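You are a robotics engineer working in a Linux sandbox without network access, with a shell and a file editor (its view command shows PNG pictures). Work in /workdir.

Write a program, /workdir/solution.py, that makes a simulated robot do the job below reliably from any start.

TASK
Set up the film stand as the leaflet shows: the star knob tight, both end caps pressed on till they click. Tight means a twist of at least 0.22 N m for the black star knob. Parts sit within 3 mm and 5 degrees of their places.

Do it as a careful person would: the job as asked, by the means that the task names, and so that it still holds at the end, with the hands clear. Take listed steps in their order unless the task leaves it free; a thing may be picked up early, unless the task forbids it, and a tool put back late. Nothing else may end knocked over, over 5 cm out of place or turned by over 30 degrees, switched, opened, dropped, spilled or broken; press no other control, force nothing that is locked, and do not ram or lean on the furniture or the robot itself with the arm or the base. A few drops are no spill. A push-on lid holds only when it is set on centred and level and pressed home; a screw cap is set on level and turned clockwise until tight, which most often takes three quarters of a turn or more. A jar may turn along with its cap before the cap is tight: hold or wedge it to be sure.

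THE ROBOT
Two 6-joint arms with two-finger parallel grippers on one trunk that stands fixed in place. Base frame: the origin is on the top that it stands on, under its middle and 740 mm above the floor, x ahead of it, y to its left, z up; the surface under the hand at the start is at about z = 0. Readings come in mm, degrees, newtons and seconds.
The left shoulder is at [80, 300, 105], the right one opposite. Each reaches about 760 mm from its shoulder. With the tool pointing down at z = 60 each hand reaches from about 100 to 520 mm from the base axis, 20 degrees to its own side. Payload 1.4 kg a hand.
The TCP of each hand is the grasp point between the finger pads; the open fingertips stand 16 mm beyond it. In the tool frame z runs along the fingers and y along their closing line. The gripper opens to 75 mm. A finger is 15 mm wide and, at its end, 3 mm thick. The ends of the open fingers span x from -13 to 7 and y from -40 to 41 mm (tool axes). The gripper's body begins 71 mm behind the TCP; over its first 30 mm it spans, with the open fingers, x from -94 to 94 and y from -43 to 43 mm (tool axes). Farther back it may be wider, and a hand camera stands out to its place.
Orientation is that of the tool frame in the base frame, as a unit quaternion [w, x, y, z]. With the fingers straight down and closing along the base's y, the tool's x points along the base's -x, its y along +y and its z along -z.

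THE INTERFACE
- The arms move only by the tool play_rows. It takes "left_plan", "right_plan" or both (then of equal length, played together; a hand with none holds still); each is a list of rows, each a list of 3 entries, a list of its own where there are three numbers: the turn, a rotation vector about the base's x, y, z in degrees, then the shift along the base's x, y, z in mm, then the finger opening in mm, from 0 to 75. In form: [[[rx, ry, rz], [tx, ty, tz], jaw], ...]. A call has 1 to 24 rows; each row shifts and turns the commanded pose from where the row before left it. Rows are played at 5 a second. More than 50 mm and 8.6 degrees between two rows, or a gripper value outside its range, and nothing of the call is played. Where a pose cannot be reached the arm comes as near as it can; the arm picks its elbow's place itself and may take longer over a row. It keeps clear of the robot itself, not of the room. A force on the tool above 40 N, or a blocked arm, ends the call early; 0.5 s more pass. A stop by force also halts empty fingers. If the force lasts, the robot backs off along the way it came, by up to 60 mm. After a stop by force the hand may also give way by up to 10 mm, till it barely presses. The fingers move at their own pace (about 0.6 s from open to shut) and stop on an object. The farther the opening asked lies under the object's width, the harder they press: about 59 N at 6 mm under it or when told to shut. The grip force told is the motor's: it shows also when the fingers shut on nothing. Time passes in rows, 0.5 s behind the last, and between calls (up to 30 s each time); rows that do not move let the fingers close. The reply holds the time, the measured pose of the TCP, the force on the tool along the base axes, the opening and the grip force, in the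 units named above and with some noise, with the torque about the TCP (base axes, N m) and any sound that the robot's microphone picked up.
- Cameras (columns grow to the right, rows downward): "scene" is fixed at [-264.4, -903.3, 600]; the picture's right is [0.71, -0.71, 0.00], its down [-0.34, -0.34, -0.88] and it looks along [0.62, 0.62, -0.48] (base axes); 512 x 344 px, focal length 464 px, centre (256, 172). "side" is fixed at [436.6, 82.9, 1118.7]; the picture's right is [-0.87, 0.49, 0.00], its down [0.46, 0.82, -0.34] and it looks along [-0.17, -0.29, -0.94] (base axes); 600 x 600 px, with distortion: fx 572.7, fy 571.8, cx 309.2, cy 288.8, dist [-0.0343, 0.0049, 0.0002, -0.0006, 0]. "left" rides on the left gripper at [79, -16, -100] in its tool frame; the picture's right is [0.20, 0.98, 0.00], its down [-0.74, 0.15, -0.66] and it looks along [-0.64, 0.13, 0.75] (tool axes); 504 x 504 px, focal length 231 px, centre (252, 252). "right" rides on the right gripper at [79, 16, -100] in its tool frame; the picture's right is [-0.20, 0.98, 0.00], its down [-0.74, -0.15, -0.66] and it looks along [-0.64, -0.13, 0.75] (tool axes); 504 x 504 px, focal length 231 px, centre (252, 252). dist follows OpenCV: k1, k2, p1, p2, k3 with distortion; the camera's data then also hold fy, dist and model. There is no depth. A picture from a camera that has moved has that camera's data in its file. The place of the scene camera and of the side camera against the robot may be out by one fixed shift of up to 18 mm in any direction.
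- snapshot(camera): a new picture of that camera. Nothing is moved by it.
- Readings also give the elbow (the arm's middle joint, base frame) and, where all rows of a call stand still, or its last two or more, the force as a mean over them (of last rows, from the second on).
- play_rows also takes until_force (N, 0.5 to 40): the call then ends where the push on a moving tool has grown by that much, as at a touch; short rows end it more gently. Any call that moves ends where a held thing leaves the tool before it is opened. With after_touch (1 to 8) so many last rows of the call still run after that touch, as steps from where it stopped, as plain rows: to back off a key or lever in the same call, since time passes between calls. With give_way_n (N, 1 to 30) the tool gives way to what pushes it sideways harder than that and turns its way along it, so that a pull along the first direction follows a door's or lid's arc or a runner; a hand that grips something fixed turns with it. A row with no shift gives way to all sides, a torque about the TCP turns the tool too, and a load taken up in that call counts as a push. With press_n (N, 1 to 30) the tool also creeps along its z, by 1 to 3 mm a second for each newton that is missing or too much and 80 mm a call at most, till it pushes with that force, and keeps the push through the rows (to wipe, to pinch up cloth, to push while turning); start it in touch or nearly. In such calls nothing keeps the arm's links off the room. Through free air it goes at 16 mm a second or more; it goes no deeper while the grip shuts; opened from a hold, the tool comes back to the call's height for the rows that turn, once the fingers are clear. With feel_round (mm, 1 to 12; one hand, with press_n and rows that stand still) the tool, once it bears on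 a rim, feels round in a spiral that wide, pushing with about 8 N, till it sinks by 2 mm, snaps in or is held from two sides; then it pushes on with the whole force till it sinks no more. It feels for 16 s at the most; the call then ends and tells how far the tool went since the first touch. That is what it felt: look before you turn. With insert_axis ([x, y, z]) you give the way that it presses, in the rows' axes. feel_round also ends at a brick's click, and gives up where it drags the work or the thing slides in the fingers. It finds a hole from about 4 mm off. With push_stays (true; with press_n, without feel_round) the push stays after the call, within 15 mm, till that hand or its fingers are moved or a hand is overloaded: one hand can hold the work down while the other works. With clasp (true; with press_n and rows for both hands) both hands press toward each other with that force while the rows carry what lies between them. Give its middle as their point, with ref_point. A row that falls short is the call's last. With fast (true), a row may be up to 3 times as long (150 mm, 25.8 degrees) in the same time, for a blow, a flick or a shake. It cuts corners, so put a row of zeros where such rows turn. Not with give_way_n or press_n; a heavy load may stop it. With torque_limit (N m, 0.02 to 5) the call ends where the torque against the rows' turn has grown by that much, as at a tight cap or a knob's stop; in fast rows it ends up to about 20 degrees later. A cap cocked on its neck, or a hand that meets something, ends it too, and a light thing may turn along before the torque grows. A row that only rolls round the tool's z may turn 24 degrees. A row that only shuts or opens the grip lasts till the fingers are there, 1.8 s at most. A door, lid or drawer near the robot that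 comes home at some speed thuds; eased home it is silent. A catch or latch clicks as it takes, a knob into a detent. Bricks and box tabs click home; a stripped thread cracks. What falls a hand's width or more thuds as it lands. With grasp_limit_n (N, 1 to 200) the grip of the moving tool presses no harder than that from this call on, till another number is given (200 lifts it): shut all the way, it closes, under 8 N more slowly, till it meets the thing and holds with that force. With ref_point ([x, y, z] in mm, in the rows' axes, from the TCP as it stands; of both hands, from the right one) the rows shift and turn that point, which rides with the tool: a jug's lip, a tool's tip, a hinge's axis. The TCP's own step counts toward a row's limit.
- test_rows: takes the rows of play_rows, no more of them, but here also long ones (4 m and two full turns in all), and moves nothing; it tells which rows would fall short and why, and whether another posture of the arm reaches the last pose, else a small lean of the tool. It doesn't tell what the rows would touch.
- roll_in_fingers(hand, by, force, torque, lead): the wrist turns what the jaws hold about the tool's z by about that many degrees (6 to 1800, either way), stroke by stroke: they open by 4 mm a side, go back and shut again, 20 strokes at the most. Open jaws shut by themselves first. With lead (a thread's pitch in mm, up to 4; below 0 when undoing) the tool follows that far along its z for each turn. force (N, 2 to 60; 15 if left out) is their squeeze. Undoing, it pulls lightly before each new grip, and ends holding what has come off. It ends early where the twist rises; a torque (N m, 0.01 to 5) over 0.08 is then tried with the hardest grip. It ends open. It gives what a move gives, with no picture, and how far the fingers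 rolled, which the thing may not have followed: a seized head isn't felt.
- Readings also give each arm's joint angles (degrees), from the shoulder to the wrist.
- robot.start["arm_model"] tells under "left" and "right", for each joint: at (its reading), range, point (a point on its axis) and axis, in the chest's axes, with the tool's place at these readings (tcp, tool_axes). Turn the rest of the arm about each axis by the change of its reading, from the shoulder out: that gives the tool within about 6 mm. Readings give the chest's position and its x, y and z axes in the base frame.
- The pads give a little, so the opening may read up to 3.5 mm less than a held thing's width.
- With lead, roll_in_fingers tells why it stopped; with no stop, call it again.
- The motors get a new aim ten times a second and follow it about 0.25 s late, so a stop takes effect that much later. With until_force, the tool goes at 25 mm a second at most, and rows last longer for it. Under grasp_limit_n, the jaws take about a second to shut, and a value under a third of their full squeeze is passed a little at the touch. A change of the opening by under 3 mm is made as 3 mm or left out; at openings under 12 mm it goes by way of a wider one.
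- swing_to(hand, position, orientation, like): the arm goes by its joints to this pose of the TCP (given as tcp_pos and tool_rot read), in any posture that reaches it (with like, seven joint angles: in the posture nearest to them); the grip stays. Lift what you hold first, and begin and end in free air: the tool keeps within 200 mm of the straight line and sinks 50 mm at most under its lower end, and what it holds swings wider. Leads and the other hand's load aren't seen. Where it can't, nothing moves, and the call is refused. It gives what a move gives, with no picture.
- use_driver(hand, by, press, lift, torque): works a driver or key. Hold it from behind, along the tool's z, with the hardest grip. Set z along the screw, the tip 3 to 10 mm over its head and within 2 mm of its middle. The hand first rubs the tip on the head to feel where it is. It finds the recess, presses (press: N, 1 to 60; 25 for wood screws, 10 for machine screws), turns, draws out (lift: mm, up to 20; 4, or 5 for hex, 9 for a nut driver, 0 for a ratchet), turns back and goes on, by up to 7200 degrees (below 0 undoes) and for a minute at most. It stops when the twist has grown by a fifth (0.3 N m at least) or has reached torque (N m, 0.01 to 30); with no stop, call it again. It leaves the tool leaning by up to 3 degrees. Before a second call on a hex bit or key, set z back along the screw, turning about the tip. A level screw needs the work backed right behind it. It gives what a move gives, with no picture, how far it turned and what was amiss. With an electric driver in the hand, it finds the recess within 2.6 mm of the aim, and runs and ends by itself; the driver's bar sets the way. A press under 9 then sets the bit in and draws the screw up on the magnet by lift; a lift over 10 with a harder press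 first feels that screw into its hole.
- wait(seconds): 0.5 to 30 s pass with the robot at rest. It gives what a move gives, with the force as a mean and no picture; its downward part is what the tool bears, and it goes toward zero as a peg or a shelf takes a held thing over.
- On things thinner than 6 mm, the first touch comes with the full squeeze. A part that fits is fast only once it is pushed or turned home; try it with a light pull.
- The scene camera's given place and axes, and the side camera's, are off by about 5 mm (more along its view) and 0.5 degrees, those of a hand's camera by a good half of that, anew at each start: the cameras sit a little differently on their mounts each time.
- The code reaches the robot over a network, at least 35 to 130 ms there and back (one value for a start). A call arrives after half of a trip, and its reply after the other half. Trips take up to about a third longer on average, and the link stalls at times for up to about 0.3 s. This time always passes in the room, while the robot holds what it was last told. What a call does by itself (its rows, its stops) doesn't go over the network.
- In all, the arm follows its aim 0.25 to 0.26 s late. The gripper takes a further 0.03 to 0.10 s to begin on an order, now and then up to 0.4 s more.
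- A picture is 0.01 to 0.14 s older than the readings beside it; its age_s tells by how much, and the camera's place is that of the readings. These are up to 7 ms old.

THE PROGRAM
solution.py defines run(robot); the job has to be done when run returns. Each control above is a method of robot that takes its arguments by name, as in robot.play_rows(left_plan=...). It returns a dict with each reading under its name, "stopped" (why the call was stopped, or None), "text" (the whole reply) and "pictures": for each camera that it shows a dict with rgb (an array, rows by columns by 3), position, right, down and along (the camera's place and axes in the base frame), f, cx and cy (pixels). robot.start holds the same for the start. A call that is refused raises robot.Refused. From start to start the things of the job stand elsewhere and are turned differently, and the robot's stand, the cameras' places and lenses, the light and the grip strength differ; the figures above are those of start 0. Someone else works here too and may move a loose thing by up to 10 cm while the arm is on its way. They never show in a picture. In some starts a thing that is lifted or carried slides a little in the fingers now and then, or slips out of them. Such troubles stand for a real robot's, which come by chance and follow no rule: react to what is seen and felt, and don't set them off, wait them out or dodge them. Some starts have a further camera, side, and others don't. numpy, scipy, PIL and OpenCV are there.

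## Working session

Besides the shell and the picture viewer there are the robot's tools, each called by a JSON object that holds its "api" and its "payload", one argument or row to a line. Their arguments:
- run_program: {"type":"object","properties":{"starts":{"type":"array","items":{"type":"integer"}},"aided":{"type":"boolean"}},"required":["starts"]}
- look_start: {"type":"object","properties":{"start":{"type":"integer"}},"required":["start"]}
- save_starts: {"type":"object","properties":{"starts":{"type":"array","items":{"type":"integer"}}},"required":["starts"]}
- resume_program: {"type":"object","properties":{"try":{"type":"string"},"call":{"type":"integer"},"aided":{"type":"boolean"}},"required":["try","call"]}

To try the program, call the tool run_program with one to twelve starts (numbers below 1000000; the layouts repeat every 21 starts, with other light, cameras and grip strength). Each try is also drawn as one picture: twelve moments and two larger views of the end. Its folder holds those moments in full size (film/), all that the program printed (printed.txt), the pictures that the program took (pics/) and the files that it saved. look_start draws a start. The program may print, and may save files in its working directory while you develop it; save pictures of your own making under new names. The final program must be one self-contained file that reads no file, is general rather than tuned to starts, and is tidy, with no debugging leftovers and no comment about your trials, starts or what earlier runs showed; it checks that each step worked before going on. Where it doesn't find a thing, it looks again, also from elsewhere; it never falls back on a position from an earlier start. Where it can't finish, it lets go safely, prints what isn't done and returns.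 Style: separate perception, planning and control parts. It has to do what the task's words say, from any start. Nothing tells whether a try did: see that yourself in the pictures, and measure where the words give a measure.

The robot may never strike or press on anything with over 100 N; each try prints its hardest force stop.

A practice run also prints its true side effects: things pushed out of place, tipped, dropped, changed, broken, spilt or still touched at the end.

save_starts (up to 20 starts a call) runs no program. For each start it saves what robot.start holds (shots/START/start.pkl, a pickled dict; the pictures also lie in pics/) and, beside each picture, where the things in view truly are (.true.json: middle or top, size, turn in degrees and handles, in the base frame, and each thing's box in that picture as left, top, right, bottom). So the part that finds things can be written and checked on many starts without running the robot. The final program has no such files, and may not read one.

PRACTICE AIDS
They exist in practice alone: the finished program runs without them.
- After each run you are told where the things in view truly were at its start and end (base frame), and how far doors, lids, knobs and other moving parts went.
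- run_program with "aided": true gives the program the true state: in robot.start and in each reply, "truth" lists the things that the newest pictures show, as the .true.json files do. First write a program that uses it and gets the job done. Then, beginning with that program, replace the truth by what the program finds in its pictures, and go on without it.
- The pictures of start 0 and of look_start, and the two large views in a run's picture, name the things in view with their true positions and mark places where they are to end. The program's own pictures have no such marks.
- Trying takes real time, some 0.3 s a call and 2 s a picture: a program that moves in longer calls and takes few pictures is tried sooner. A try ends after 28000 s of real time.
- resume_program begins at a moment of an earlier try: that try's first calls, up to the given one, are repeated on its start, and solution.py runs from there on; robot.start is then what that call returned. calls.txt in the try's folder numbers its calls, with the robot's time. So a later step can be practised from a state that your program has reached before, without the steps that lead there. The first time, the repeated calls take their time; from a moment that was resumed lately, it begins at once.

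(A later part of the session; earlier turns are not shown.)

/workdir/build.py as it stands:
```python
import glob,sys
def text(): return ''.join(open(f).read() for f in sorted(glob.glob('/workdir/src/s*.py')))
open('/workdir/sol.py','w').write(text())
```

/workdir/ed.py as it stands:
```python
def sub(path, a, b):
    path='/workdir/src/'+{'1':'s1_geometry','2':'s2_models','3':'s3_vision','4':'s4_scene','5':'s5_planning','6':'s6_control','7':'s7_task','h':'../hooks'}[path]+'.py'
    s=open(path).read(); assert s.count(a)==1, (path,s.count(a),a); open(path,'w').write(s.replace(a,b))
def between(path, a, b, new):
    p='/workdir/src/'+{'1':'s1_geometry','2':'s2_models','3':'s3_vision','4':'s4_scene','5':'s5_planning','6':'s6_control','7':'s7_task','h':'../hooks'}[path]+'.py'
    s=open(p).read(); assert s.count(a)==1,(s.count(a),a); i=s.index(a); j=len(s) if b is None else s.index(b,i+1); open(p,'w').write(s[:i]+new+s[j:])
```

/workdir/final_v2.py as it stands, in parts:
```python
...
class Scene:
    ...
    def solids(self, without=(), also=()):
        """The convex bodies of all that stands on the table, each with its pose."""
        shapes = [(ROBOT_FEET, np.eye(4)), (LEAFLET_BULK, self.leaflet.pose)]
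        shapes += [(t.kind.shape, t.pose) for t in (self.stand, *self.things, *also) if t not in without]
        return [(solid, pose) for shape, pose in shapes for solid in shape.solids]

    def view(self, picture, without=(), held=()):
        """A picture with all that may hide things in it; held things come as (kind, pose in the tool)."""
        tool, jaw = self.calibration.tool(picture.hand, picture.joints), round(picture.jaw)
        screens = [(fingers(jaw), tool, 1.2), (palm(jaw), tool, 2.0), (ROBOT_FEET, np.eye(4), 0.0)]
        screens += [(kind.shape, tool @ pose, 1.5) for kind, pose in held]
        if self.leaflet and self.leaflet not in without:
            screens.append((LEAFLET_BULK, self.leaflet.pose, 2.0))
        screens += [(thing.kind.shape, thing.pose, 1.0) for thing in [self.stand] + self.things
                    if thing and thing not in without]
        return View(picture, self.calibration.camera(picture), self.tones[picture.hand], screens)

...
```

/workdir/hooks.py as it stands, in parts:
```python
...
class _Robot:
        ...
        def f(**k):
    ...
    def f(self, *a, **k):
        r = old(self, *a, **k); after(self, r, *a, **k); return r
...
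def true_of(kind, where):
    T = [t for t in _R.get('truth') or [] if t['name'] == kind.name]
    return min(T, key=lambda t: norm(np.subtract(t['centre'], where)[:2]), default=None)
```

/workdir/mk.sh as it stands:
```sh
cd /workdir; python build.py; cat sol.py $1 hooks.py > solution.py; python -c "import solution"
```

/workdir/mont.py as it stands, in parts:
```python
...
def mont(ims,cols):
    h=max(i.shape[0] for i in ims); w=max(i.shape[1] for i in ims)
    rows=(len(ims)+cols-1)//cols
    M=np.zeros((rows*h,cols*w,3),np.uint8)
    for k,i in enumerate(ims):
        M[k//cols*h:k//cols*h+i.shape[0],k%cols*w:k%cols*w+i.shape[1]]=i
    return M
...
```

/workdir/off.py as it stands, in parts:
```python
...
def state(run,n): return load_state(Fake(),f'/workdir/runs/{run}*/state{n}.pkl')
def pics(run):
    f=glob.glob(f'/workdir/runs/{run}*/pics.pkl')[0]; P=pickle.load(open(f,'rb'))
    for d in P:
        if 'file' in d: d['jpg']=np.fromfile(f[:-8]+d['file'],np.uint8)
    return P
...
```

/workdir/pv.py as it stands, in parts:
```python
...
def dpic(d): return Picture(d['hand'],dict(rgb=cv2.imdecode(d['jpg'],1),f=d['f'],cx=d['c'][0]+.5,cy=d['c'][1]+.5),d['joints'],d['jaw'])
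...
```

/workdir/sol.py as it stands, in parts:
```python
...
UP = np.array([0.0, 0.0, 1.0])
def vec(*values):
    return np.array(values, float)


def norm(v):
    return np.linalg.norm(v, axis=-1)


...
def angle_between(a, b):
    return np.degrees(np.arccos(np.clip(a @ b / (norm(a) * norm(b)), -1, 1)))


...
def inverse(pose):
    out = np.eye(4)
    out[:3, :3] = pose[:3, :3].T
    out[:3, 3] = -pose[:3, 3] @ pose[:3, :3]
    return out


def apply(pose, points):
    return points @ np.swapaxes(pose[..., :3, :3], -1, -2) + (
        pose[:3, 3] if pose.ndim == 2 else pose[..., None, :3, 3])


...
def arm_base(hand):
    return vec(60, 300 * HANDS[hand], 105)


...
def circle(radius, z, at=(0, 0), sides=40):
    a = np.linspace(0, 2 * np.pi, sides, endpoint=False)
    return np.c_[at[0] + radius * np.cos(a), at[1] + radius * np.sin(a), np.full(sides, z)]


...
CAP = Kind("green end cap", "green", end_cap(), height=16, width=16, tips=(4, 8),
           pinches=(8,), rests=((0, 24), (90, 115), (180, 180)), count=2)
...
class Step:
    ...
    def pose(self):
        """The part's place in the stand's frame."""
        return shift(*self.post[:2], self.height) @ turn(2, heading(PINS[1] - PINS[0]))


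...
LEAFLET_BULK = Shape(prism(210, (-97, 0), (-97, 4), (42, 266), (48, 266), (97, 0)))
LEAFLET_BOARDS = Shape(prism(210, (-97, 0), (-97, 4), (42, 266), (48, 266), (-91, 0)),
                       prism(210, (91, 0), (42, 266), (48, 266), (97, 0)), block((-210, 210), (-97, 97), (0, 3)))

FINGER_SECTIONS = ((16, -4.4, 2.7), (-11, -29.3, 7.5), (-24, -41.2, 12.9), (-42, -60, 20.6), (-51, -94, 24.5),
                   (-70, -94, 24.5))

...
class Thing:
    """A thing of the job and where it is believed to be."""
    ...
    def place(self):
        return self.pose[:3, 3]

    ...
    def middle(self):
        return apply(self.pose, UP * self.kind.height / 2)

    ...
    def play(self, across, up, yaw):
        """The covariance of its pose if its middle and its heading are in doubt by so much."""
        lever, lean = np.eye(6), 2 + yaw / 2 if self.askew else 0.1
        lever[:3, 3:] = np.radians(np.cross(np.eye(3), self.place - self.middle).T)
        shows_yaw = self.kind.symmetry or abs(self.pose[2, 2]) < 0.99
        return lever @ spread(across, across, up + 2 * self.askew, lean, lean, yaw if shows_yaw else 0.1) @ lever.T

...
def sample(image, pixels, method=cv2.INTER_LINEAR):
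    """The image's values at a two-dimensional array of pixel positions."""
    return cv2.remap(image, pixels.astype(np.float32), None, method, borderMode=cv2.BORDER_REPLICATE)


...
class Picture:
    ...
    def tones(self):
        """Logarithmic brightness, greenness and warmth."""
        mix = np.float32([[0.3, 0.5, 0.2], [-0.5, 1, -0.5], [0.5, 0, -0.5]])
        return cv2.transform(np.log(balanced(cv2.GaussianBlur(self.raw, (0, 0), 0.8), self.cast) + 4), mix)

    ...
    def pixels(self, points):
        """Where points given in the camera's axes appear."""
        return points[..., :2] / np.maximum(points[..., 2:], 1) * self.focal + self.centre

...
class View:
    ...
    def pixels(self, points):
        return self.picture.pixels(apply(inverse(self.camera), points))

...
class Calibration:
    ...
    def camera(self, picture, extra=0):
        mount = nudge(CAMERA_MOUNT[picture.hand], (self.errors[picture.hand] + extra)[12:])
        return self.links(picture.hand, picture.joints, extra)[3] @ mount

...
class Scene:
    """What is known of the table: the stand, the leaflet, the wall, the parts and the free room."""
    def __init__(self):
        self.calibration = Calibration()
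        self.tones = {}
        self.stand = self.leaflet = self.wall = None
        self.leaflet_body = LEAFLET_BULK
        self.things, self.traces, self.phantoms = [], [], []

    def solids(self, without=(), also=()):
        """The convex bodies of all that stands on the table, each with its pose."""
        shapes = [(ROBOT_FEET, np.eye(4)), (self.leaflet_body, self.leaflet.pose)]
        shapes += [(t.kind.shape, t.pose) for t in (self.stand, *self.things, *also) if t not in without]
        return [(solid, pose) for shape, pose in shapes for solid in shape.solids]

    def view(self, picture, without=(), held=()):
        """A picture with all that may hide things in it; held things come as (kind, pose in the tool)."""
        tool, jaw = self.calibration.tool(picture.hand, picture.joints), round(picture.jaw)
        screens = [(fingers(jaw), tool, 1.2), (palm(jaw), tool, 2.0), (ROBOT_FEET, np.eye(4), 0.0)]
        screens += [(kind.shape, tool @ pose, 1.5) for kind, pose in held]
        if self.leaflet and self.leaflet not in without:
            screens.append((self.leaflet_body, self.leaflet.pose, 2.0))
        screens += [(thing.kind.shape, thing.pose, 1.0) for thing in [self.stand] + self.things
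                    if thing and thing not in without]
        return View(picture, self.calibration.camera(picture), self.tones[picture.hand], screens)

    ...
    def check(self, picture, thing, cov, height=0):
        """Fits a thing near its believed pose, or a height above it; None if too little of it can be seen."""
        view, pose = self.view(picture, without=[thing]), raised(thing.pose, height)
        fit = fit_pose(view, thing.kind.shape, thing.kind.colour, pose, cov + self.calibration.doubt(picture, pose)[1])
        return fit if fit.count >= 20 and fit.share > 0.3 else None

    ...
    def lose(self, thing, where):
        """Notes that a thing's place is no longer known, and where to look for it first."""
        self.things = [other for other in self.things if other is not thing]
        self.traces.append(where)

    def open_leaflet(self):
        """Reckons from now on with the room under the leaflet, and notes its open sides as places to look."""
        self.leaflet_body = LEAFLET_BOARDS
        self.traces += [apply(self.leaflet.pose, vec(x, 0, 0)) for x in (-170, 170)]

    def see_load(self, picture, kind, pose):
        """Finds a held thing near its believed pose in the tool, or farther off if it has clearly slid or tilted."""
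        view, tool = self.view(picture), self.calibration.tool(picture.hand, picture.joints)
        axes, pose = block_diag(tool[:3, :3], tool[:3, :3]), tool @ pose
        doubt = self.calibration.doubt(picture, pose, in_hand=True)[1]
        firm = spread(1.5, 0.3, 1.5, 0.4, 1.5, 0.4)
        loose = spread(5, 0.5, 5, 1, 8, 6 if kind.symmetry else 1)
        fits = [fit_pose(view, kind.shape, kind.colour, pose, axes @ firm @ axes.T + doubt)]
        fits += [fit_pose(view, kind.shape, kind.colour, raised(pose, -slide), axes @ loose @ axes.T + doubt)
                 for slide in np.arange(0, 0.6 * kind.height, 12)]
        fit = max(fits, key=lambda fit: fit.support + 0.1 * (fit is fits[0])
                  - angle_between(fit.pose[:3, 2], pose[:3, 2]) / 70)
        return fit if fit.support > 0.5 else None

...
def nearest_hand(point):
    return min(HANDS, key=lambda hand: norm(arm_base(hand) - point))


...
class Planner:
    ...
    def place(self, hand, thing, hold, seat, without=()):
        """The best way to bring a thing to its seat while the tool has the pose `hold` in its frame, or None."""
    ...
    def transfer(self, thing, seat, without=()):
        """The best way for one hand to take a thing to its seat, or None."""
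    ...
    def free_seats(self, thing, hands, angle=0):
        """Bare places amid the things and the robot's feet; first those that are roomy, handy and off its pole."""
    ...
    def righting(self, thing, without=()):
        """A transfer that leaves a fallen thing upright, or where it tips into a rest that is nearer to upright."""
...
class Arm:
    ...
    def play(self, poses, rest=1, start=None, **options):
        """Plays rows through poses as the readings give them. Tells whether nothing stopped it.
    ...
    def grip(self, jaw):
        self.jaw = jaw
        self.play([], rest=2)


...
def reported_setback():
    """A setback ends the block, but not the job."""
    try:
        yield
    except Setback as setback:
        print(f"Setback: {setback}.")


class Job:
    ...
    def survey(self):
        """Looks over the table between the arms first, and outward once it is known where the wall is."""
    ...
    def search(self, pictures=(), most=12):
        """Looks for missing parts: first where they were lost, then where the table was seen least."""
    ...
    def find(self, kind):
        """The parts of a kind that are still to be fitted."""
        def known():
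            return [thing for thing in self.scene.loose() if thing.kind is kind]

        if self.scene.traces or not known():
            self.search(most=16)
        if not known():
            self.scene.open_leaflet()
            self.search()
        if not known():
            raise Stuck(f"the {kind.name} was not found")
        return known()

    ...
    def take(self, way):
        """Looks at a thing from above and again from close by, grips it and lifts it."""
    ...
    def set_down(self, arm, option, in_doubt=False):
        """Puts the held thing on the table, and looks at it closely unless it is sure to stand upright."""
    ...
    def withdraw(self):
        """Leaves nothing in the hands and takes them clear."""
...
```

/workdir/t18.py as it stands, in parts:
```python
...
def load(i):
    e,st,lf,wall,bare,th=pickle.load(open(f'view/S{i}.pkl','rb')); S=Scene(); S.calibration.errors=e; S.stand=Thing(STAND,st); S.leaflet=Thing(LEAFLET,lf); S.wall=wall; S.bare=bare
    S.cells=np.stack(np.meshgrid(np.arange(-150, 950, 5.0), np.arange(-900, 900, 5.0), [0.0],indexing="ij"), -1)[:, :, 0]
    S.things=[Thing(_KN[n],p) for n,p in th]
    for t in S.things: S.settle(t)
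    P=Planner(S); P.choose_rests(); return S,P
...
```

View /workdir/view/a.png

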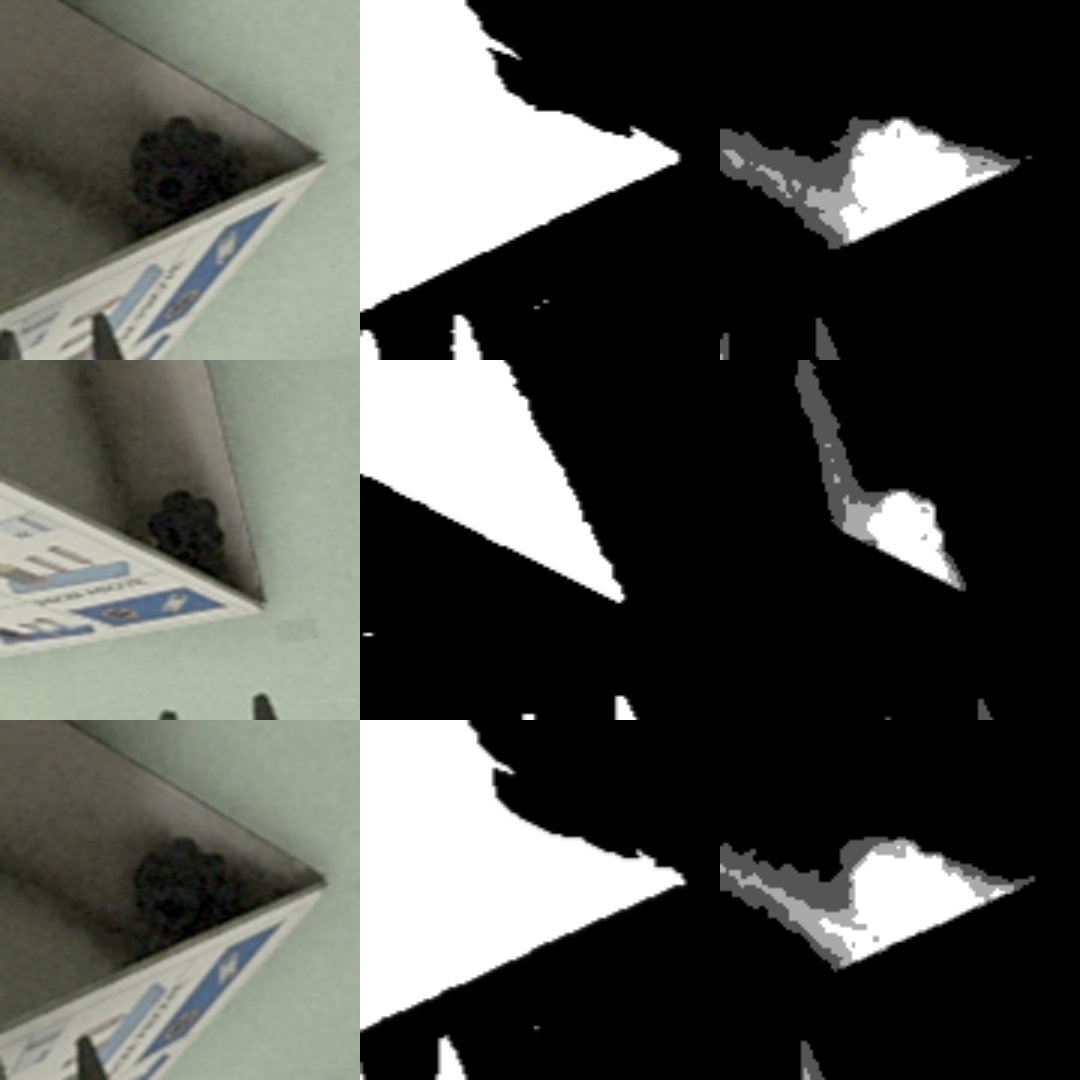

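```bash
cd /workdir; cat > e84.py <<'EOF'
from ed import *
between('2','LEAFLET_BOARDS = ','\nFINGER_SECTIONS','')
sub('4','''        self.leaflet_body = LEAFLET_BULK
''','')
between('4','    def open_leaflet','    def see_load','')
sub('4','(self.leaflet_body, self.leaflet.pose)]','(LEAFLET_BULK, self.leaflet.pose)]')
sub('4','screens.append((self.leaflet_body, self.leaflet.pose, 2.0))','screens.append((LEAFLET_BULK, self.leaflet.pose, 2.0))')
sub('7','''        if not known():
            self.scene.open_leaflet()
            self.search()
''','')
EOF
python e84.py; python build.py; diff final_v2.py sol.py
cat > x6.py <<'EOF'

def run(robot):
    global pinches
    J = Job(robot); J.survey(); S = J.scene; keep, usual = Scene.is_reversed, pinches
    t = min(J.find(CAP), key=lambda t: abs(norm(t.place - arm_base(nearest_hand(t.place))) - 370))
    Scene.is_reversed = lambda *a: False
    t.pose = t.reversed
    way = J.planner.righting(t); J.take(way); J.set_down(J.arms[way.hand], way.place)
    Scene.is_reversed = keep
    t = S.things[-1]; t.pose = t.reversed
    for k in range(3):
        axis = t.pose[:3, 2].copy(); S.lose(t, t.place + vec(40, -30, 0)); J.search(); t = S.things[-1]
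        a = angle_between(axis, t.pose[:3, 2]); print('refound', t.kind.name, round(t.angle), 'axis off', round(a), end='; ')
        if a > 90: t.pose = t.reversed
        if not 45 < t.angle < 135: break
        pinches = lambda *a: []
        way = next(filter(None, (J.planner.transfer(t, s) for s in itertools.islice(J.planner.free_seats(t, [nearest_hand(t.place)], 90), 2 * k + 1, 10))), None)
        pinches = usual
        if not way: print('no end pinch'); continue
        p = way.place.pose @ inverse(way.grip.pose)
        with reported_setback():
            J.take(way); J.set_down(J.arms[way.hand], way.place); t = S.things[-1]
            print('relaid', round(t.angle), true_of(CAP, t.middle)['tilt'], 'off', norm(t.place - p[:3, 3]).round(), round(angle_between(p[:3, 2], t.pose[:3, 2])))
    way = J.planner.righting(t)
    if way:
        J.take(way); J.set_down(J.arms[way.hand], way.place); t = S.things[-1]; print('righted', round(t.angle), true_of(CAP, t.middle)['tilt'])
    J.withdraw()
EOF
bash mk.sh x6.py
```

```text
927,929c927,931
<         view = self.view(picture, without=[cap])
<         slant = angle_between(apply(inverse(cap.pose), view.camera[:3, 3]), UP)
<         rings = apply(cap.pose, np.array([circle(radius, CAP.height * (slant < 90)) for radius in (1.5, 6.3)]))
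---
>         view, fit = self.view(picture, without=[cap]), self.check(picture, cap, cap.play(2, 1, 6))
>         if not fit or fit.support < 0.5:
>             return False
>         slant = angle_between(apply(inverse(fit.pose), view.camera[:3, 3]), UP)
>         rings = apply(fit.pose, np.array([circle(radius, CAP.height * (slant < 90)) for radius in (1.5, 6.3)]))
1177,1178c1179,1182
<         if new.kind is CAP and angle_between(new.pose[:3, 2], thing.pose[:3, 2]) > 120:
<             new.pose = new.reversed  # a cap's outline can't overrule what is known of its open end
---
>         if new.kind is CAP:
>             kept = angle_between(new.pose[:3, 2], thing.pose[:3, 2]) < 120
>             new.pose = new.pose if kept else new.reversed  # its outline can't overrule what is known of its open end
>             new.pose = new.reversed if any(self.is_reversed(picture, new) for picture in pictures) else new.pose
1263a1268,1270
>     if abs(thing.angle - 90) < 20 and abs(angle - 90) < 1 and kind.height < kind.opening - 12:
>         by_the_ends = tool_pose(np.zeros(3), 0, 0) @ shift(-1, 0, -12.5)
>         groups += [[Grip(shift(UP * kind.height / 2) @ turn(0, way) @ by_the_ends, 1) for way in (90, -90)]]
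1467,1468c1474,1475
<         for other in [self.scene.stand] + self.scene.things:
<             if other not in (thing, *without) and norm(other.place - thing.place) < 220:
---
>         for other in [self.scene.stand, self.scene.leaflet] + self.scene.things:
>             if other not in (thing, *without) and norm(other.place - thing.place) < 220 + other.kind.shape.radius:
1702,1707c1709
<         def rough(picture):
<             local = apply(inverse(self.calibration.camera(picture)), points)
<             pixels = picture.pixels(local)
<             return (picture.inside(pixels, 20) & (pixels[:, 1] < 270)) @ (weights / np.maximum(norm(local), 280) ** 2)
< 
<         return sorted(sorted(pictures, key=rough)[-12:], key=lambda p: -self.scene.sight(p, points, without) @ weights)
---
>         return sorted(pictures, key=lambda picture: self.scene.sight(picture, points, without) @ weights)[:-13:-1]
1710c1712,1715
<         """Orders pictures not yet taken by how large and steeply they would show a thing, and from how new a side."""
---
>         """Orders pictures not yet taken by how large and steeply they would show a thing, and from how new a side.
> 
>         A slanting look at one of its ends tells which way round a cap lies.
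>         """
1715,1717c1720,1723
<             shown = self.scene.view(picture, [thing]).open_to(thing.inside).mean()
<             novelty = min([40] + [angle_between(line_of_sight(picture), line_of_sight(other)) for other in earlier])
<             return shown ** 2 * novelty * line_of_sight(picture)[2] / norm(line_of_sight(picture)) ** 2
---
>             shown, line = self.scene.view(picture, [thing]).open_to(thing.inside).mean(), line_of_sight(picture)
>             novelty = min([40] + [angle_between(line, line_of_sight(other)) for other in earlier])
>             telling = thing.kind is CAP and 31 < abs(wrap(angle_between(line, thing.pose[:3, 2]), 180)) < 54
>             return shown ** 2 * novelty * (1 + 2 * telling) * line[2] / norm(line) ** 2
1880c1886
<     HOVER, MOST_SLIDE, ATTEMPTS = 11, 9, 10
---
>     HOVER, MOST_SLIDE, ATTEMPTS = 11, 9, 20
```

{"api": "run_program", "payload": {
  "starts": [709,65,602,706,710,703],
  "aided": true
}}

```text
start 709: the program ran to its end; ended at 119 s after 63 calls; force stops 0; side effects: none; picture: runs/066_start709/film.png
truly, at the start (base frame, mm): cork brake disc middle [482.0, 83.0, 5.0], turned 116.0 degrees; red core plug middle [651.0, 247.0, 15.0], turned -156.0 degrees; black film roll middle [436.0, 418.0, 30.0], turned -16.0 degrees; yellow core plug middle [284.0, 227.0, 15.0], turned -117.0 degrees; steel pressure ring middle [533.0, 390.0, 5.0], turned -151.0 degrees; white guide roller middle [113.0, -113.0, 38.0], turned -106.0 degrees; white guide roller middle [277.0, 95.0, 50.0], turned -74.0 degrees; tie bar middle [166.0, 188.0, 5.0], turned -180.0 degrees; black star knob middle [290.0, -229.0, 12.0], turned 156.0 degrees; green end cap middle [106.0, 105.0, 8.0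], turned -134.0 degrees; green end cap middle [339.0, -41.0, 8.0], turned -180.0 degrees; roller holder middle [237.0, -74.0, 20.0], turned -135.0 degrees; leaflet middle [563.0, -69.0, 133.0], turned -136.0 degrees
truly, at the end (base frame, mm): cork brake disc middle [482.0, 83.0, 5.0], turned 116.0 degrees; red core plug middle [651.0, 247.0, 15.0], turned -156.0 degrees; black film roll middle [436.0, 418.0, 30.0], turned -16.0 degrees; yellow core plug middle [284.0, 227.0, 15.0], turned -117.0 degrees; steel pressure ring middle [533.0, 390.0, 5.0], turned -151.0 degrees; white guide roller middle [113.0, -113.0, 38.0], turned -106.0 degrees; white guide roller middle [277.0, 95.0, 50.0], turned -74.0 degrees; tie bar middle [166.0, 188.0, 5.0], turned -180.0 degrees; black star knob middle [290.0, -229.0, 12.0], turned 156.0 degrees; green end cap middle [106.0, 105.0, 8.0], turned -134.0 degrees; green end cap middle [381.0, -195.0, 9.0], turned -19.0 degrees; roller holder middle [237.0, -74.0, 20.0], turned -135.0 degrees; leaflet middle [563.0, -69.0, 133.0], turned -136.0 degrees
lay
    raise Setback(f"the {self.load.thing.kind.name} slipped out of the fingers")
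<run_path>.Setback: the green end cap slipped out of the fingers

start 65: the program ran to its end; ended at 334 s after 158 calls; force stops 0; side effects: none; picture: runs/066_start65/film.png
truly, at the start (base frame, mm): cork brake disc middle [432.0, 309.0, 5.0], turned -12.0 degrees; red core plug middle [381.0, 420.0, 15.0], turned 63.0 degrees; black film roll middle [669.0, 431.0, 30.0], turned -75.0 degrees; yellow core plug middle [286.0, 287.0, 15.0], turned -15.0 degrees; steel pressure ring middle [481.0, 558.0, 5.0], turned -4.0 degrees; white guide roller middle [123.0, -3.0, 38.0], turned -147.0 degrees; white guide roller middle [384.0, 134.0, 50.0], turned 15.0 degrees; tie bar middle [139.0, 118.0, 5.0], turned 74.0 degrees; black star knob middle [52.0, -89.0, 12.0], turned 53.0 degrees; green end cap middle [356.0, -150.0, 8.0], turned -95.0 degrees; green end cap middle [289.0, -156.0, 8.0], turned -44.0 degrees; roller holder middle [237.0, -74.0, 20.0], turned -135.0 degrees; leaflet middle [560.0, 0.0, 133.0], turned -130.0 degrees
truly, at the end (base frame, mm): cork brake disc middle [432.0, 309.0, 5.0], turned -12.0 degrees; red core plug middle [381.0, 420.0, 15.0], turned 63.0 degrees; black film roll middle [669.0, 431.0, 30.0], turned -75.0 degrees; yellow core plug middle [286.0, 287.0, 15.0], turned -15.0 degrees; steel pressure ring middle [481.0, 558.0, 5.0], turned -4.0 degrees; white guide roller middle [123.0, -3.0, 38.0], turned -147.0 degrees; white guide roller middle [384.0, 134.0, 50.0], turned 15.0 degrees; tie bar middle [139.0, 118.0, 5.0], turned 74.0 degrees; black star knob middle [52.0, -89.0, 12.0], turned 53.0 degrees; green end cap middle [527.0, 360.0, 8.0], turned -91.0 degrees; green end cap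 middle [289.0, -156.0, 8.0], turned -44.0 degrees; roller holder middle [237.0, -74.0, 20.0], turned -135.0 degrees
refound green end cap 90 axis off 0; relaid 90 90 off 5.0 0
refound green end cap 90 axis off 1; relaid 90 90 off 1.0 0
refound green end cap 90 axis off 0; relaid 90 90 off 1.0 1

start 602: the program ran to its end; ended at 325 s after 175 calls; force stops 0; side effects: none; picture: runs/066_start602/film.png
truly, at the start (base frame, mm): cork brake disc middle [442.0, 46.0, 5.0], turned 152.0 degrees; red core plug middle [429.0, 146.0, 15.0], turned 39.0 degrees; black film roll middle [231.0, 114.0, 30.0], turned 87.0 degrees; yellow core plug middle [146.0, -104.0, 15.0], turned -95.0 degrees; steel pressure ring middle [284.0, -95.0, 5.0], turned -143.0 degrees; white guide roller middle [458.0, -163.0, 38.0], turned 3.0 degrees; white guide roller middle [376.0, -312.0, 50.0], turned 154.0 degrees; tie bar middle [522.0, -667.0, 5.0], turned 80.0 degrees; black star knob middle [393.0, -595.0, 12.0], turned 19.0 degrees; green end cap middle [390.0, -101.0, 8.0], turned 38.0 degrees; green end cap middle [244.0, -446.0, 8.0], turned -37.0 degrees; roller holder middle [420.0, -485.0, 20.0], turned -90.0 degrees
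truly, at the end (base frame, mm): cork brake disc middle [442.0, 46.0, 5.0], turned 152.0 degrees; red core plug middle [429.0, 146.0, 15.0], turned 39.0 degrees; black film roll middle [231.0, 114.0, 30.0], turned 87.0 degrees; yellow core plug middle [146.0, -104.0, 15.0], turned -95.0 degrees; steel pressure ring middle [284.0, -95.0, 5.0], turned -143.0 degrees; white guide roller middle [458.0, -163.0, 38.0], turned 3.0 degrees; white guide roller middle [376.0, -312.0, 50.0], turned 154.0 degrees; tie bar middle [522.0, -667.0, 5.0], turned 80.0 degrees; black star knob middle [393.0, -595.0, 12.0], turned 19.0 degrees; green end cap middle [313.0, 15.0, 8.0], turned -173.0 degrees; green end cap middle [244.0, -446.0, 8.0], turned -37.0 degrees; roller holder middle [420.0, -485.0, 20.0], turned -90.0 degrees; leaflet middle [622.0, -282.0, 133.0], turned -92.0 degrees
refound green end cap 90 axis off 1; relaid 90 90 off 8.0 1
refound green end cap 90 axis off 0; relaid 90 90 off 2.0 1
refound green end cap 90 axis off 0; relaid 90 90 off 3.0 0
righted 0 0

start 706: the program ran to its end; ended at 356 s after 176 calls; force stops 0; side effects: none; picture: runs/066_start706/film.png
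truly, at the start (base frame, mm): cork brake disc middle [227.0, 266.0, 5.0], turned 145.0 degrees; red core plug middle [330.0, 409.0, 15.0], turned -174.0 degrees; black film roll middle [352.0, 547.0, 30.0], turned 76.0 degrees; yellow core plug middle [234.0, 474.0, 15.0], turned 76.0 degrees; steel pressure ring middle [454.0, 564.0, 5.0], turned -147.0 degrees; white guide roller middle [350.0, -160.0, 38.0], turned 111.0 degrees; white guide roller middle [363.0, 10.0, 11.0], turned 109.0 degrees; tie bar middle [480.0, -89.0, 5.0], turned -9.0 degrees; black star knob middle [221.0, 141.0, 12.0], turned -62.0 degrees; green end cap middle [281.0, 141.0, 8.0], turned 96.0 degrees; green end cap middle [326.0, -43.0, 8.0], turned -72.0 degrees; roller holder middle [427.0, 33.0, 20.0], turned -72.0 degrees
truly, at the end (base frame, mm): cork brake disc middle [227.0, 266.0, 5.0], turned 145.0 degrees; red core plug middle [330.0, 409.0, 15.0], turned -174.0 degrees; black film roll middle [352.0, 547.0, 30.0], turned 76.0 degrees; steel pressure ring middle [454.0, 564.0, 5.0], turned -147.0 degrees; white guide roller middle [350.0, -160.0, 38.0], turned 111.0 degrees; white guide roller middle [363.0, 10.0, 11.0], turned 109.0 degrees; tie bar middle [480.0, -89.0, 5.0], turned -9.0 degrees; black star knob middle [221.0, 141.0, 12.0], turned -62.0 degrees; green end cap middle [281.0, 141.0, 8.0], turned 96.0 degrees; green end cap middle [228.0, 0.0, 8.0], turned -73.0 degrees; leaflet middle [605.0, 282.0, 133.0], turned -94.0 degrees; roller holder middle [427.0, 33.0, 20.0], turned -72.0 degrees
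refound green end cap 90 axis off 1; relaid 90 90 off 6.0 0
refound green end cap 90 axis off 1; relaid 90 90 off 3.0 0
refound green end cap 90 axis off 0; relaid 90 90 off 3.0 0
righted 0 0

start 710: the program ran to its end; ended at 331 s after 171 calls; force stops 0; side effects: none; picture: runs/066_start710/film.png
truly, at the start (base frame, mm): cork brake disc middle [236.0, -126.0, 5.0], turned 140.0 degrees; red core plug middle [163.0, -214.0, 15.0], turned -84.0 degrees; black film roll middle [164.0, 25.0, 30.0], turned 127.0 degrees; yellow core plug middle [394.0, -49.0, 15.0], turned -46.0 degrees; steel pressure ring middle [185.0, -77.0, 5.0], turned -168.0 degrees; white guide roller middle [352.0, -188.0, 50.0], turned -68.0 degrees; white guide roller middle [478.0, -190.0, 38.0], turned 83.0 degrees; tie bar middle [249.0, -260.0, 5.0], turned 4.0 degrees; black star knob middle [565.0, -538.0, 12.0], turned -82.0 degrees; green end cap middle [481.0, -352.0, 8.0], turned 17.0 degrees; green end cap middle [700.0, -390.0, 8.0], turned 78.0 degrees; roller holder middle [569.0, -329.0, 20.0], turned -45.0 degrees; leaflet middle [632.0, -58.0, 133.0], turned -51.0 degrees
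truly, at the end (base frame, mm): cork brake disc middle [236.0, -126.0, 5.0], turned 140.0 degrees; red core plug middle [163.0, -214.0, 15.0], turned -84.0 degrees; black film roll middle [164.0, 25.0, 30.0], turned 127.0 degrees; yellow core plug middle [394.0, -49.0, 15.0], turned -46.0 degrees; steel pressure ring middle [185.0, -77.0, 5.0], turned -168.0 degrees; white guide roller middle [352.0, -188.0, 50.0], turned -68.0 degrees; white guide roller middle [478.0, -190.0, 38.0], turned 83.0 degrees; tie bar middle [249.0, -260.0, 5.0], turned 4.0 degrees; black star knob middle [565.0, -538.0, 12.0], turned -82.0 degrees; green end cap middle [386.0, -459.0, 8.0], turned -31.0 degrees; green end cap middle [700.0, -390.0, 8.0], turned 78.0 degrees; roller holder middle [569.0, -329.0, 20.0], turned -45.0 degrees
refound green end cap 90 axis off 180; relaid 90 90 off 3.0 1
refound green end cap 90 axis off 180; relaid 90 90 off 2.0 1
refound green end cap 90 axis off 179; relaid 90 89 off 1.0 1
righted 0 0

start 703: the program ran to its end; ended at 340 s after 174 calls; force stops 0; side effects: none; picture: runs/066_start703/film.png
truly, at the start (base frame, mm): cork brake disc middle [234.0, -355.0, 5.0], turned -84.0 degrees; red core plug middle [106.0, 68.0, 15.0], turned -79.0 degrees; black film roll middle [279.0, -7.0, 30.0], turned 137.0 degrees; yellow core plug middle [82.0, -82.0, 15.0], turned 162.0 degrees; steel pressure ring middle [371.0, 68.0, 5.0], turned 123.0 degrees; white guide roller middle [257.0, -227.0, 11.0], turned -45.0 degrees; white guide roller middle [639.0, -408.0, 38.0], turned 73.0 degrees; tie bar middle [460.0, -433.0, 5.0], turned -159.0 degrees; black star knob middle [531.0, -468.0, 12.0], turned -38.0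 degrees; green end cap middle [386.0, -406.0, 8.0], turned -13.0 degrees; green end cap middle [527.0, -376.0, 8.0], turned 124.0 degrees; roller holder middle [569.0, -329.0, 20.0], turned -45.0 degrees; leaflet middle [616.0, -106.0, 133.0], turned -41.0 degrees
truly, at the end (base frame, mm): cork brake disc middle [234.0, -355.0, 5.0], turned -84.0 degrees; red core plug middle [106.0, 68.0, 15.0], turned -79.0 degrees; black film roll middle [279.0, -7.0, 30.0], turned 137.0 degrees; yellow core plug middle [82.0, -82.0, 15.0], turned 162.0 degrees; steel pressure ring middle [371.0, 68.0, 5.0], turned 123.0 degrees; white guide roller middle [257.0, -227.0, 11.0], turned -45.0 degrees; white guide roller middle [639.0, -408.0, 38.0], turned 73.0 degrees; tie bar middle [460.0, -433.0, 5.0], turned -159.0 degrees; black star knob middle [531.0, -468.0, 12.0], turned -38.0 degrees; green end cap middle [321.0, 183.0, 8.0], turned -113.0 degrees; green end cap middle [527.0, -376.0, 8.0], turned 124.0 degrees; roller holder middle [569.0, -329.0, 20.0], turned -45.0 degrees
refound green end cap 90 axis off 1; relaid 90 90 off 6.0 0
refound green end cap 90 axis off 1; relaid 90 90 off 1.0 1
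refound green end cap 90 axis off 1; relaid 90 90 off 6.0 0
righted 0 0
```

```bash
cd /workdir; grep -v "STATE" runs/066_start709/log.txt | cut -c1-200 | tail -32 | head -14; grep -v "STATE\|obs\|  [lr] " runs/066_start710/log.txt | cut -c1-170 | sed -n 3,40p; cat pv.py | head -20
```

```text
[57 106s]    r 5 [  0.4  -1.4 -16.9] {'until_force': 12} [330.3, -43.1, 25.2] F [-0.6, -0.5, 2.6] M [-0.05, -0.01, -0.03] w 33.4 []
[58 108s] grip 14.9
[60 109s] load green end cap s0.78 sh0.60 shift [ 0.   0.1 -0.6  0.  -1.  -0. ] at [ 102.55 -136.24   66.27]
[62 118s] ODD r 13 [ 30.2 -82.3 -84.5] {} [359.8, -265.0, 90.8] F [0.2, 0.8, 1.8] M [-0.05, 0.06, 0.03] w 0.0 ['stopped in row 10 (right hand): the held thing left the tool; the commanded pose is now 
[63 119s] SETBACK the green end cap slipped out of the fingers
[63 119s] Traceback (most recent call last):
  File "solution.py", line 2495, in run
    try: _run(_Robot(robot))
         ~~~~^^^^^^^^^^^^^^^
  File "solution.py", line 2370, in run
    way = J.planner.righting(t); J.take(way); J.set_down(J.arms[way.hand], way.place)
                                              ~~~~~~~~~~^^^^^^^^^^^^^^^^^^^^^^^^^^^^^
  File "solution.py", line 2120, in set_down
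    self.go_above(arm, option)
[58 109s] grip 14.8
[60 110s] load green end cap s0.78 sh0.60 shift [ 0.6  0.2 -1.2 -0.  -0.3  0. ] at [ -28.7  -182.96   64.03]
[62 116s] load green end cap s0.78 sh0.62 shift [ 0.6  0.2 -1.1 -0.  -0.3  0. ] at [-178.74 -201.64   42.69]
[68 124s] look right [-34.   2. 118.  39.   3. -88.]
[71 131s] look right [-21.  25.  86.  67.   1.  58.]
[71 131s] parts 12 [] | green end cap [ 391. -463.    8.] a90 q0.90 TRUE [389.0, -463.0, 8.0] a90 | again
[71 131s] LOSE green end cap [ 432.64 -484.91    7.68]
[73 138s] look right [-18.  20.  61.  69.   0. -60.]
[73 138s] parts 12 [] | green end cap [ 392. -461.    8.] a90 q0.92 TRUE [389.0, -463.0, 8.0] a90
[75 141s] look right [-34.   3. 117.  39.   2. -88.]
[78 148s] look right [-21.  27.  83.  69.   1.  58.]
[78 148s] parts 12 [] | green end cap [ 391. -463.    8.] a90 q0.89 TRUE [389.0, -463.0, 8.0] a90 | again
[84 158s] grip 15.1
[86 159s] load green end cap s1.00 sh0.31 shift [ 0.2 -0.  -0.9 -0.1 -0.1  0.1] at [-168.   -194.33   55.97]
[88 161s] load green end cap s1.00 sh0.30 shift [ 0.1 -0.1 -0.9 -0.1 -0.1  0.1] at [-106.73 -218.33   43.01]
[90 164s] ODD r 4 [ 0.6  0.2 -8.8] {'until_force': 8} [448.9, -444.7, 18.3] F [-0.2, 0.7, 1.8] M [0.01, -0.05, -0.02] w 15.1 ["stopped in row 4 (right hand): the force on
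[94 171s] look right [-27.  13. 106.  41.   3. -89.]
[97 179s] look right [-15.  37.  68.  74.   0.  58.]
[97 179s] parts 12 [] | green end cap [ 452. -441.    8.] a90 q0.91 TRUE [450.0, -441.0, 8.0] a90 | again
[97 179s] LOSE green end cap [ 494.84 -463.91    7.68]
[99 186s] look right [-18.  20.  60.  70.   0. -60.]
[99 186s] parts 12 [] | green end cap [ 453. -442.    8.] a90 q0.93 TRUE [450.0, -441.0, 8.0] a90
[101 189s] look right [-27.  13. 106.  39.   2. -89.]
[104 196s] look right [-15.  39.  63.  76.   0.  58.]
[104 196s] parts 12 [] | green end cap [ 452. -441.    8.] a90 q0.89 TRUE [450.0, -441.0, 8.0] a90 | again
[110 206s] grip 15.1
[112 207s] load green end cap s0.95 sh0.37 shift [ 0.8 -0.2 -1.9  0.  -0.3 -0. ] at [-107.93 -225.57   55.94]
[114 211s] load green end cap s1.00 sh0.35 shift [ 0.7 -0.2 -1.8  0.   0.1 -0. ] at [-165.81 -134.08   42.27]
[120 221s] look right [-33. -10. 129.  40.   3. -86.]
[123 229s] look right [-14.   8. 107.  63.   1.  95.]
[123 229s] parts 12 [] | green end cap [ 348. -420.    8.] a90 q0.90 TRUE [346.0, -419.0, 8.0] a90 | again
[123 229s] LOSE green end cap [ 390.97 -442.23    7.68]
[125 238s] look right [-19.   0.  80.  75.   0. -59.]
[125 238s] parts 12 [] | green end cap [ 348. -419.    8.] a90 q0.92 TRUE [346.0, -419.0, 8.0] a90
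[127 242s] look right [-33. -10. 130.  40.   3. -87.]
[130 250s] look right [-15.   8. 108.  63.   0.  95.]
[130 250s] parts 12 [] | green end cap [ 348. -419.    8.] a90 q0.91 TRUE [346.0, -419.0, 8.0] a90 | again
[136 262s] grip 15.3
# python pv.py RUN size n[tagletter][w] ...   (w = whole picture)
from off import *
KN={k.name:k for k in LOOSE_KINDS+(STAND,)}
def dpic(d): return Picture(d['hand'],dict(rgb=cv2.imdecode(d['jpg'],1),f=d['f'],cx=d['c'][0]+.5,cy=d['c'][1]+.5),d['joints'],d['jaw'])
def dview(d):
    p=dpic(d); tool=d['camera']@inverse(CAMERA_MOUNT[d['hand']])
    return View(p,d['camera'],vec(.155,.02),[(fingers(round(d['jaw'])),tool,1.5),(palm(round(d['jaw'])),tool,2)])
if __name__=='__main__':
    ims=[]; size=int(sys.argv[2]); last=None
    for a in sys.argv[3:]:
        run=sys.argv[1]
        if ':' in a: run,a=a.split(':')
        if run!=last: P=pics(run); last=run
        w=a.endswith('w'); a=a.rstrip('w')
        ds=[d for d in P if a in (f"{d['n']}",f"{d['n']}{d['tag'][0]}")]
        for d in ds[-1:]:
            im=draw(dview(d),[(KN[d['kind']].shape,d['pose'])],size=size,whole=w,pad=25); cv2.putText(im,f"{d['n']}",(2,12),0,.45,(0,0,255),1); ims.append(im)
    cv2.imwrite('view/a.png',mont(ims,max(1,1500//size)))
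```

```bash
cd /workdir; cat > t83.py <<'EOF'
from pv import *
run=sys.argv[1]; ims=[]
P=pics(run); J,_=state(run,int(sys.argv[2])); S=J.scene; S.things=[t for t in S.things if t.kind is not CAP]
for d in P:
    if d['tag']=='found' and d['kind']==CAP.name and d['n']>int(sys.argv[3]):
        p=dpic(d); t=Thing(CAP,d['pose']); v=S.view(p)
        out=[]
        for pose in (t.pose,t.reversed):
            c=Thing(CAP,pose); f=S.check(p,c,c.play(2,1,6))
            sl=angle_between(apply(inverse(f.pose),v.camera[:3,3]),UP)
            rings = apply(f.pose, np.array([circle(radius, CAP.height * (sl < 90)) for radius in (1.5, 6.3)]))
            m,e=np.median(sample(p.tones(), v.pixels(rings))[..., 0], 1)
            out.append(f"{sl:.0f} {m-e:.2f}")
        c=v.pixels(t.middle[None])[0]
        im=cv2.resize((255*(cv2.getRectSubPix(p.raw,(50,50),tuple(map(float,c)))[...,::-1]/255.)**.7).astype(np.uint8),(200,200),interpolation=cv2.INTER_CUBIC)
        cv2.putText(im,f"{d['n']} {out[0]}",(2,14),0,.55,(0,0,255),1); cv2.putText(im,out[1],(2,194),0,.55,(0,0,255),1); ims.append(im)
cv2.imwrite('view/a.png',mont(ims,7))
EOF
ls runs/066_start710/ | grep state | tr '\n' ' '; python t83.py 066_start710 71 60 | grep -v review
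```

```text
state104.pkl state112.pkl state118.pkl state123.pkl state125.pkl state130.pkl state138.pkl state144.pkl state149.pkl state158.pkl state164.pkl state168.pkl state169.pkl state52.pkl state60.pkl state66.pkl state71.pkl state73.pkl state78.pkl state86.pkl state92.pkl state97.pkl state99.pkl 
```

View /workdir/view/a.png

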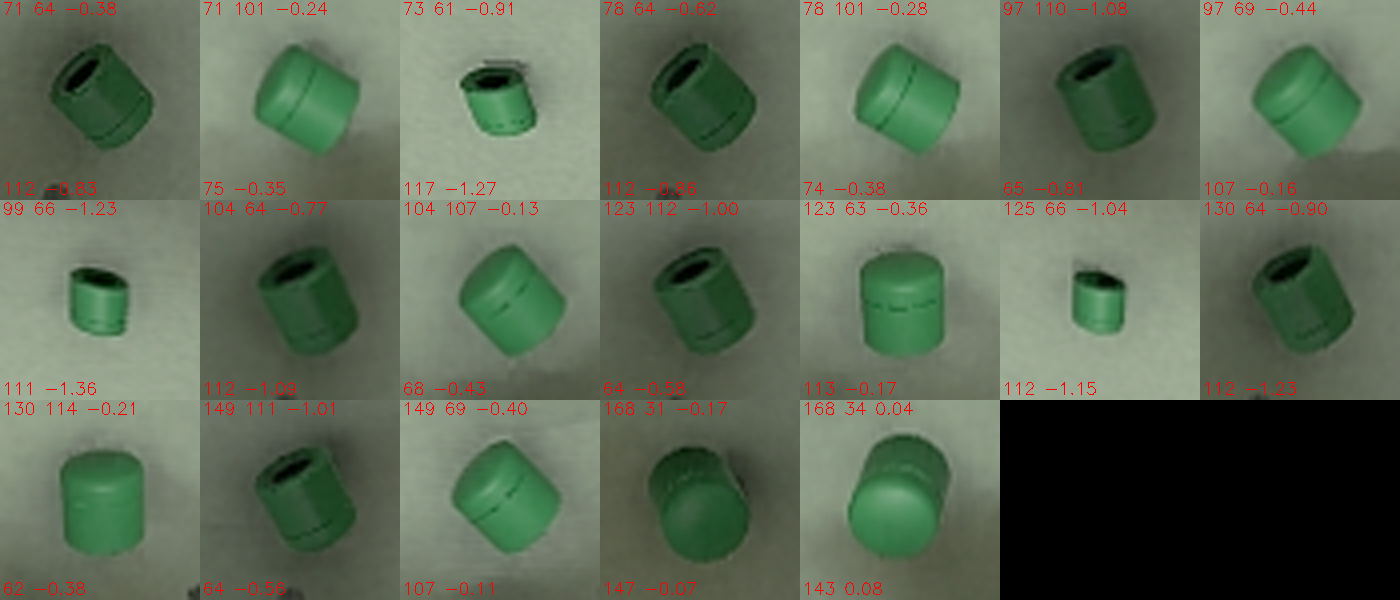

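```bash
cd /workdir; python - <<'EOF'
import pickle, numpy as np
D=pickle.load(open('caps.pkl','rb'))
g=np.hypot(*np.meshgrid(np.arange(-9,9.1,.5),np.arange(-9,9.1,.5)))
rows=[]
for r in D:
    for k,f in enumerate(r['fits']):
        if f and f['sl']>90 and f['support']>.5:
            d=np.median(f['face'][(g>1.2)&(g<1.8)])-np.median(f['face'][(g>6)&(g<6.6)])
            rows.append((f['sl'],k==0,d))
rows=np.array(rows)
for lo,hi in ((90,95),(95,100),(100,104),(104,108),(108,112),(112,120),(120,130),(130,140),(140,148),(148,152),(152,156),(156,162),(162,180)):
    m=(rows[:,0]>=lo)&(rows[:,0]<hi); a=rows[m&(rows[:,1]==1),2]; b=rows[m&(rows[:,1]==0),2]
    print(lo,hi,'hole',len(a),np.percentile(a,[0,50,90,100]).round(2) if len(a) else '','closed',len(b),np.percentile(b,[0,10,50,100]).round(2) if len(b) else '')
EOF
```

```text
90 95 hole 24 [-0.17 -0.01  0.01  0.05] closed 6 [-0.07 -0.06 -0.04 -0.01]
95 100 hole 11 [-0.56 -0.2  -0.15 -0.1 ] closed 18 [-0.29 -0.26 -0.21 -0.04]
100 104 hole 7 [-0.97 -0.48 -0.24 -0.22] closed 16 [-0.26 -0.26 -0.21 -0.04]
104 108 hole 9 [-1.07 -0.7  -0.3  -0.26] closed 12 [-0.27 -0.26 -0.22 -0.08]
108 112 hole 9 [-1.42 -1.06 -0.82 -0.61] closed 14 [-0.32 -0.27 -0.21 -0.13]
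112 120 hole 17 [-1.38 -1.11 -0.84 -0.47] closed 25 [-0.32 -0.27 -0.19 -0.12]
120 130 hole 11 [-1.94 -1.41 -1.09 -0.79] closed 21 [-0.25 -0.18 -0.13  0.06]
130 140 hole 8 [-1.89 -1.41 -1.13 -1.06] closed 10 [-0.1  -0.09 -0.06 -0.  ]
140 148 hole 20 [-2.33 -1.48 -1.17 -1.14] closed 24 [-0.12 -0.07  0.02  0.28]
148 152 hole 7 [-2.08 -1.47 -1.3  -1.25] closed 11 [-0.02 -0.01  0.04  0.16]
152 156 hole 12 [-1.81 -1.24 -1.02 -0.99] closed 16 [-0.05  0.01  0.11  0.31]
156 162 hole 10 [-1.49 -0.94 -0.69 -0.67] closed 19 [-0.03  0.06  0.1   0.36]
162 180 hole 1 [-0.47 -0.47 -0.47 -0.47] closed 0 
```

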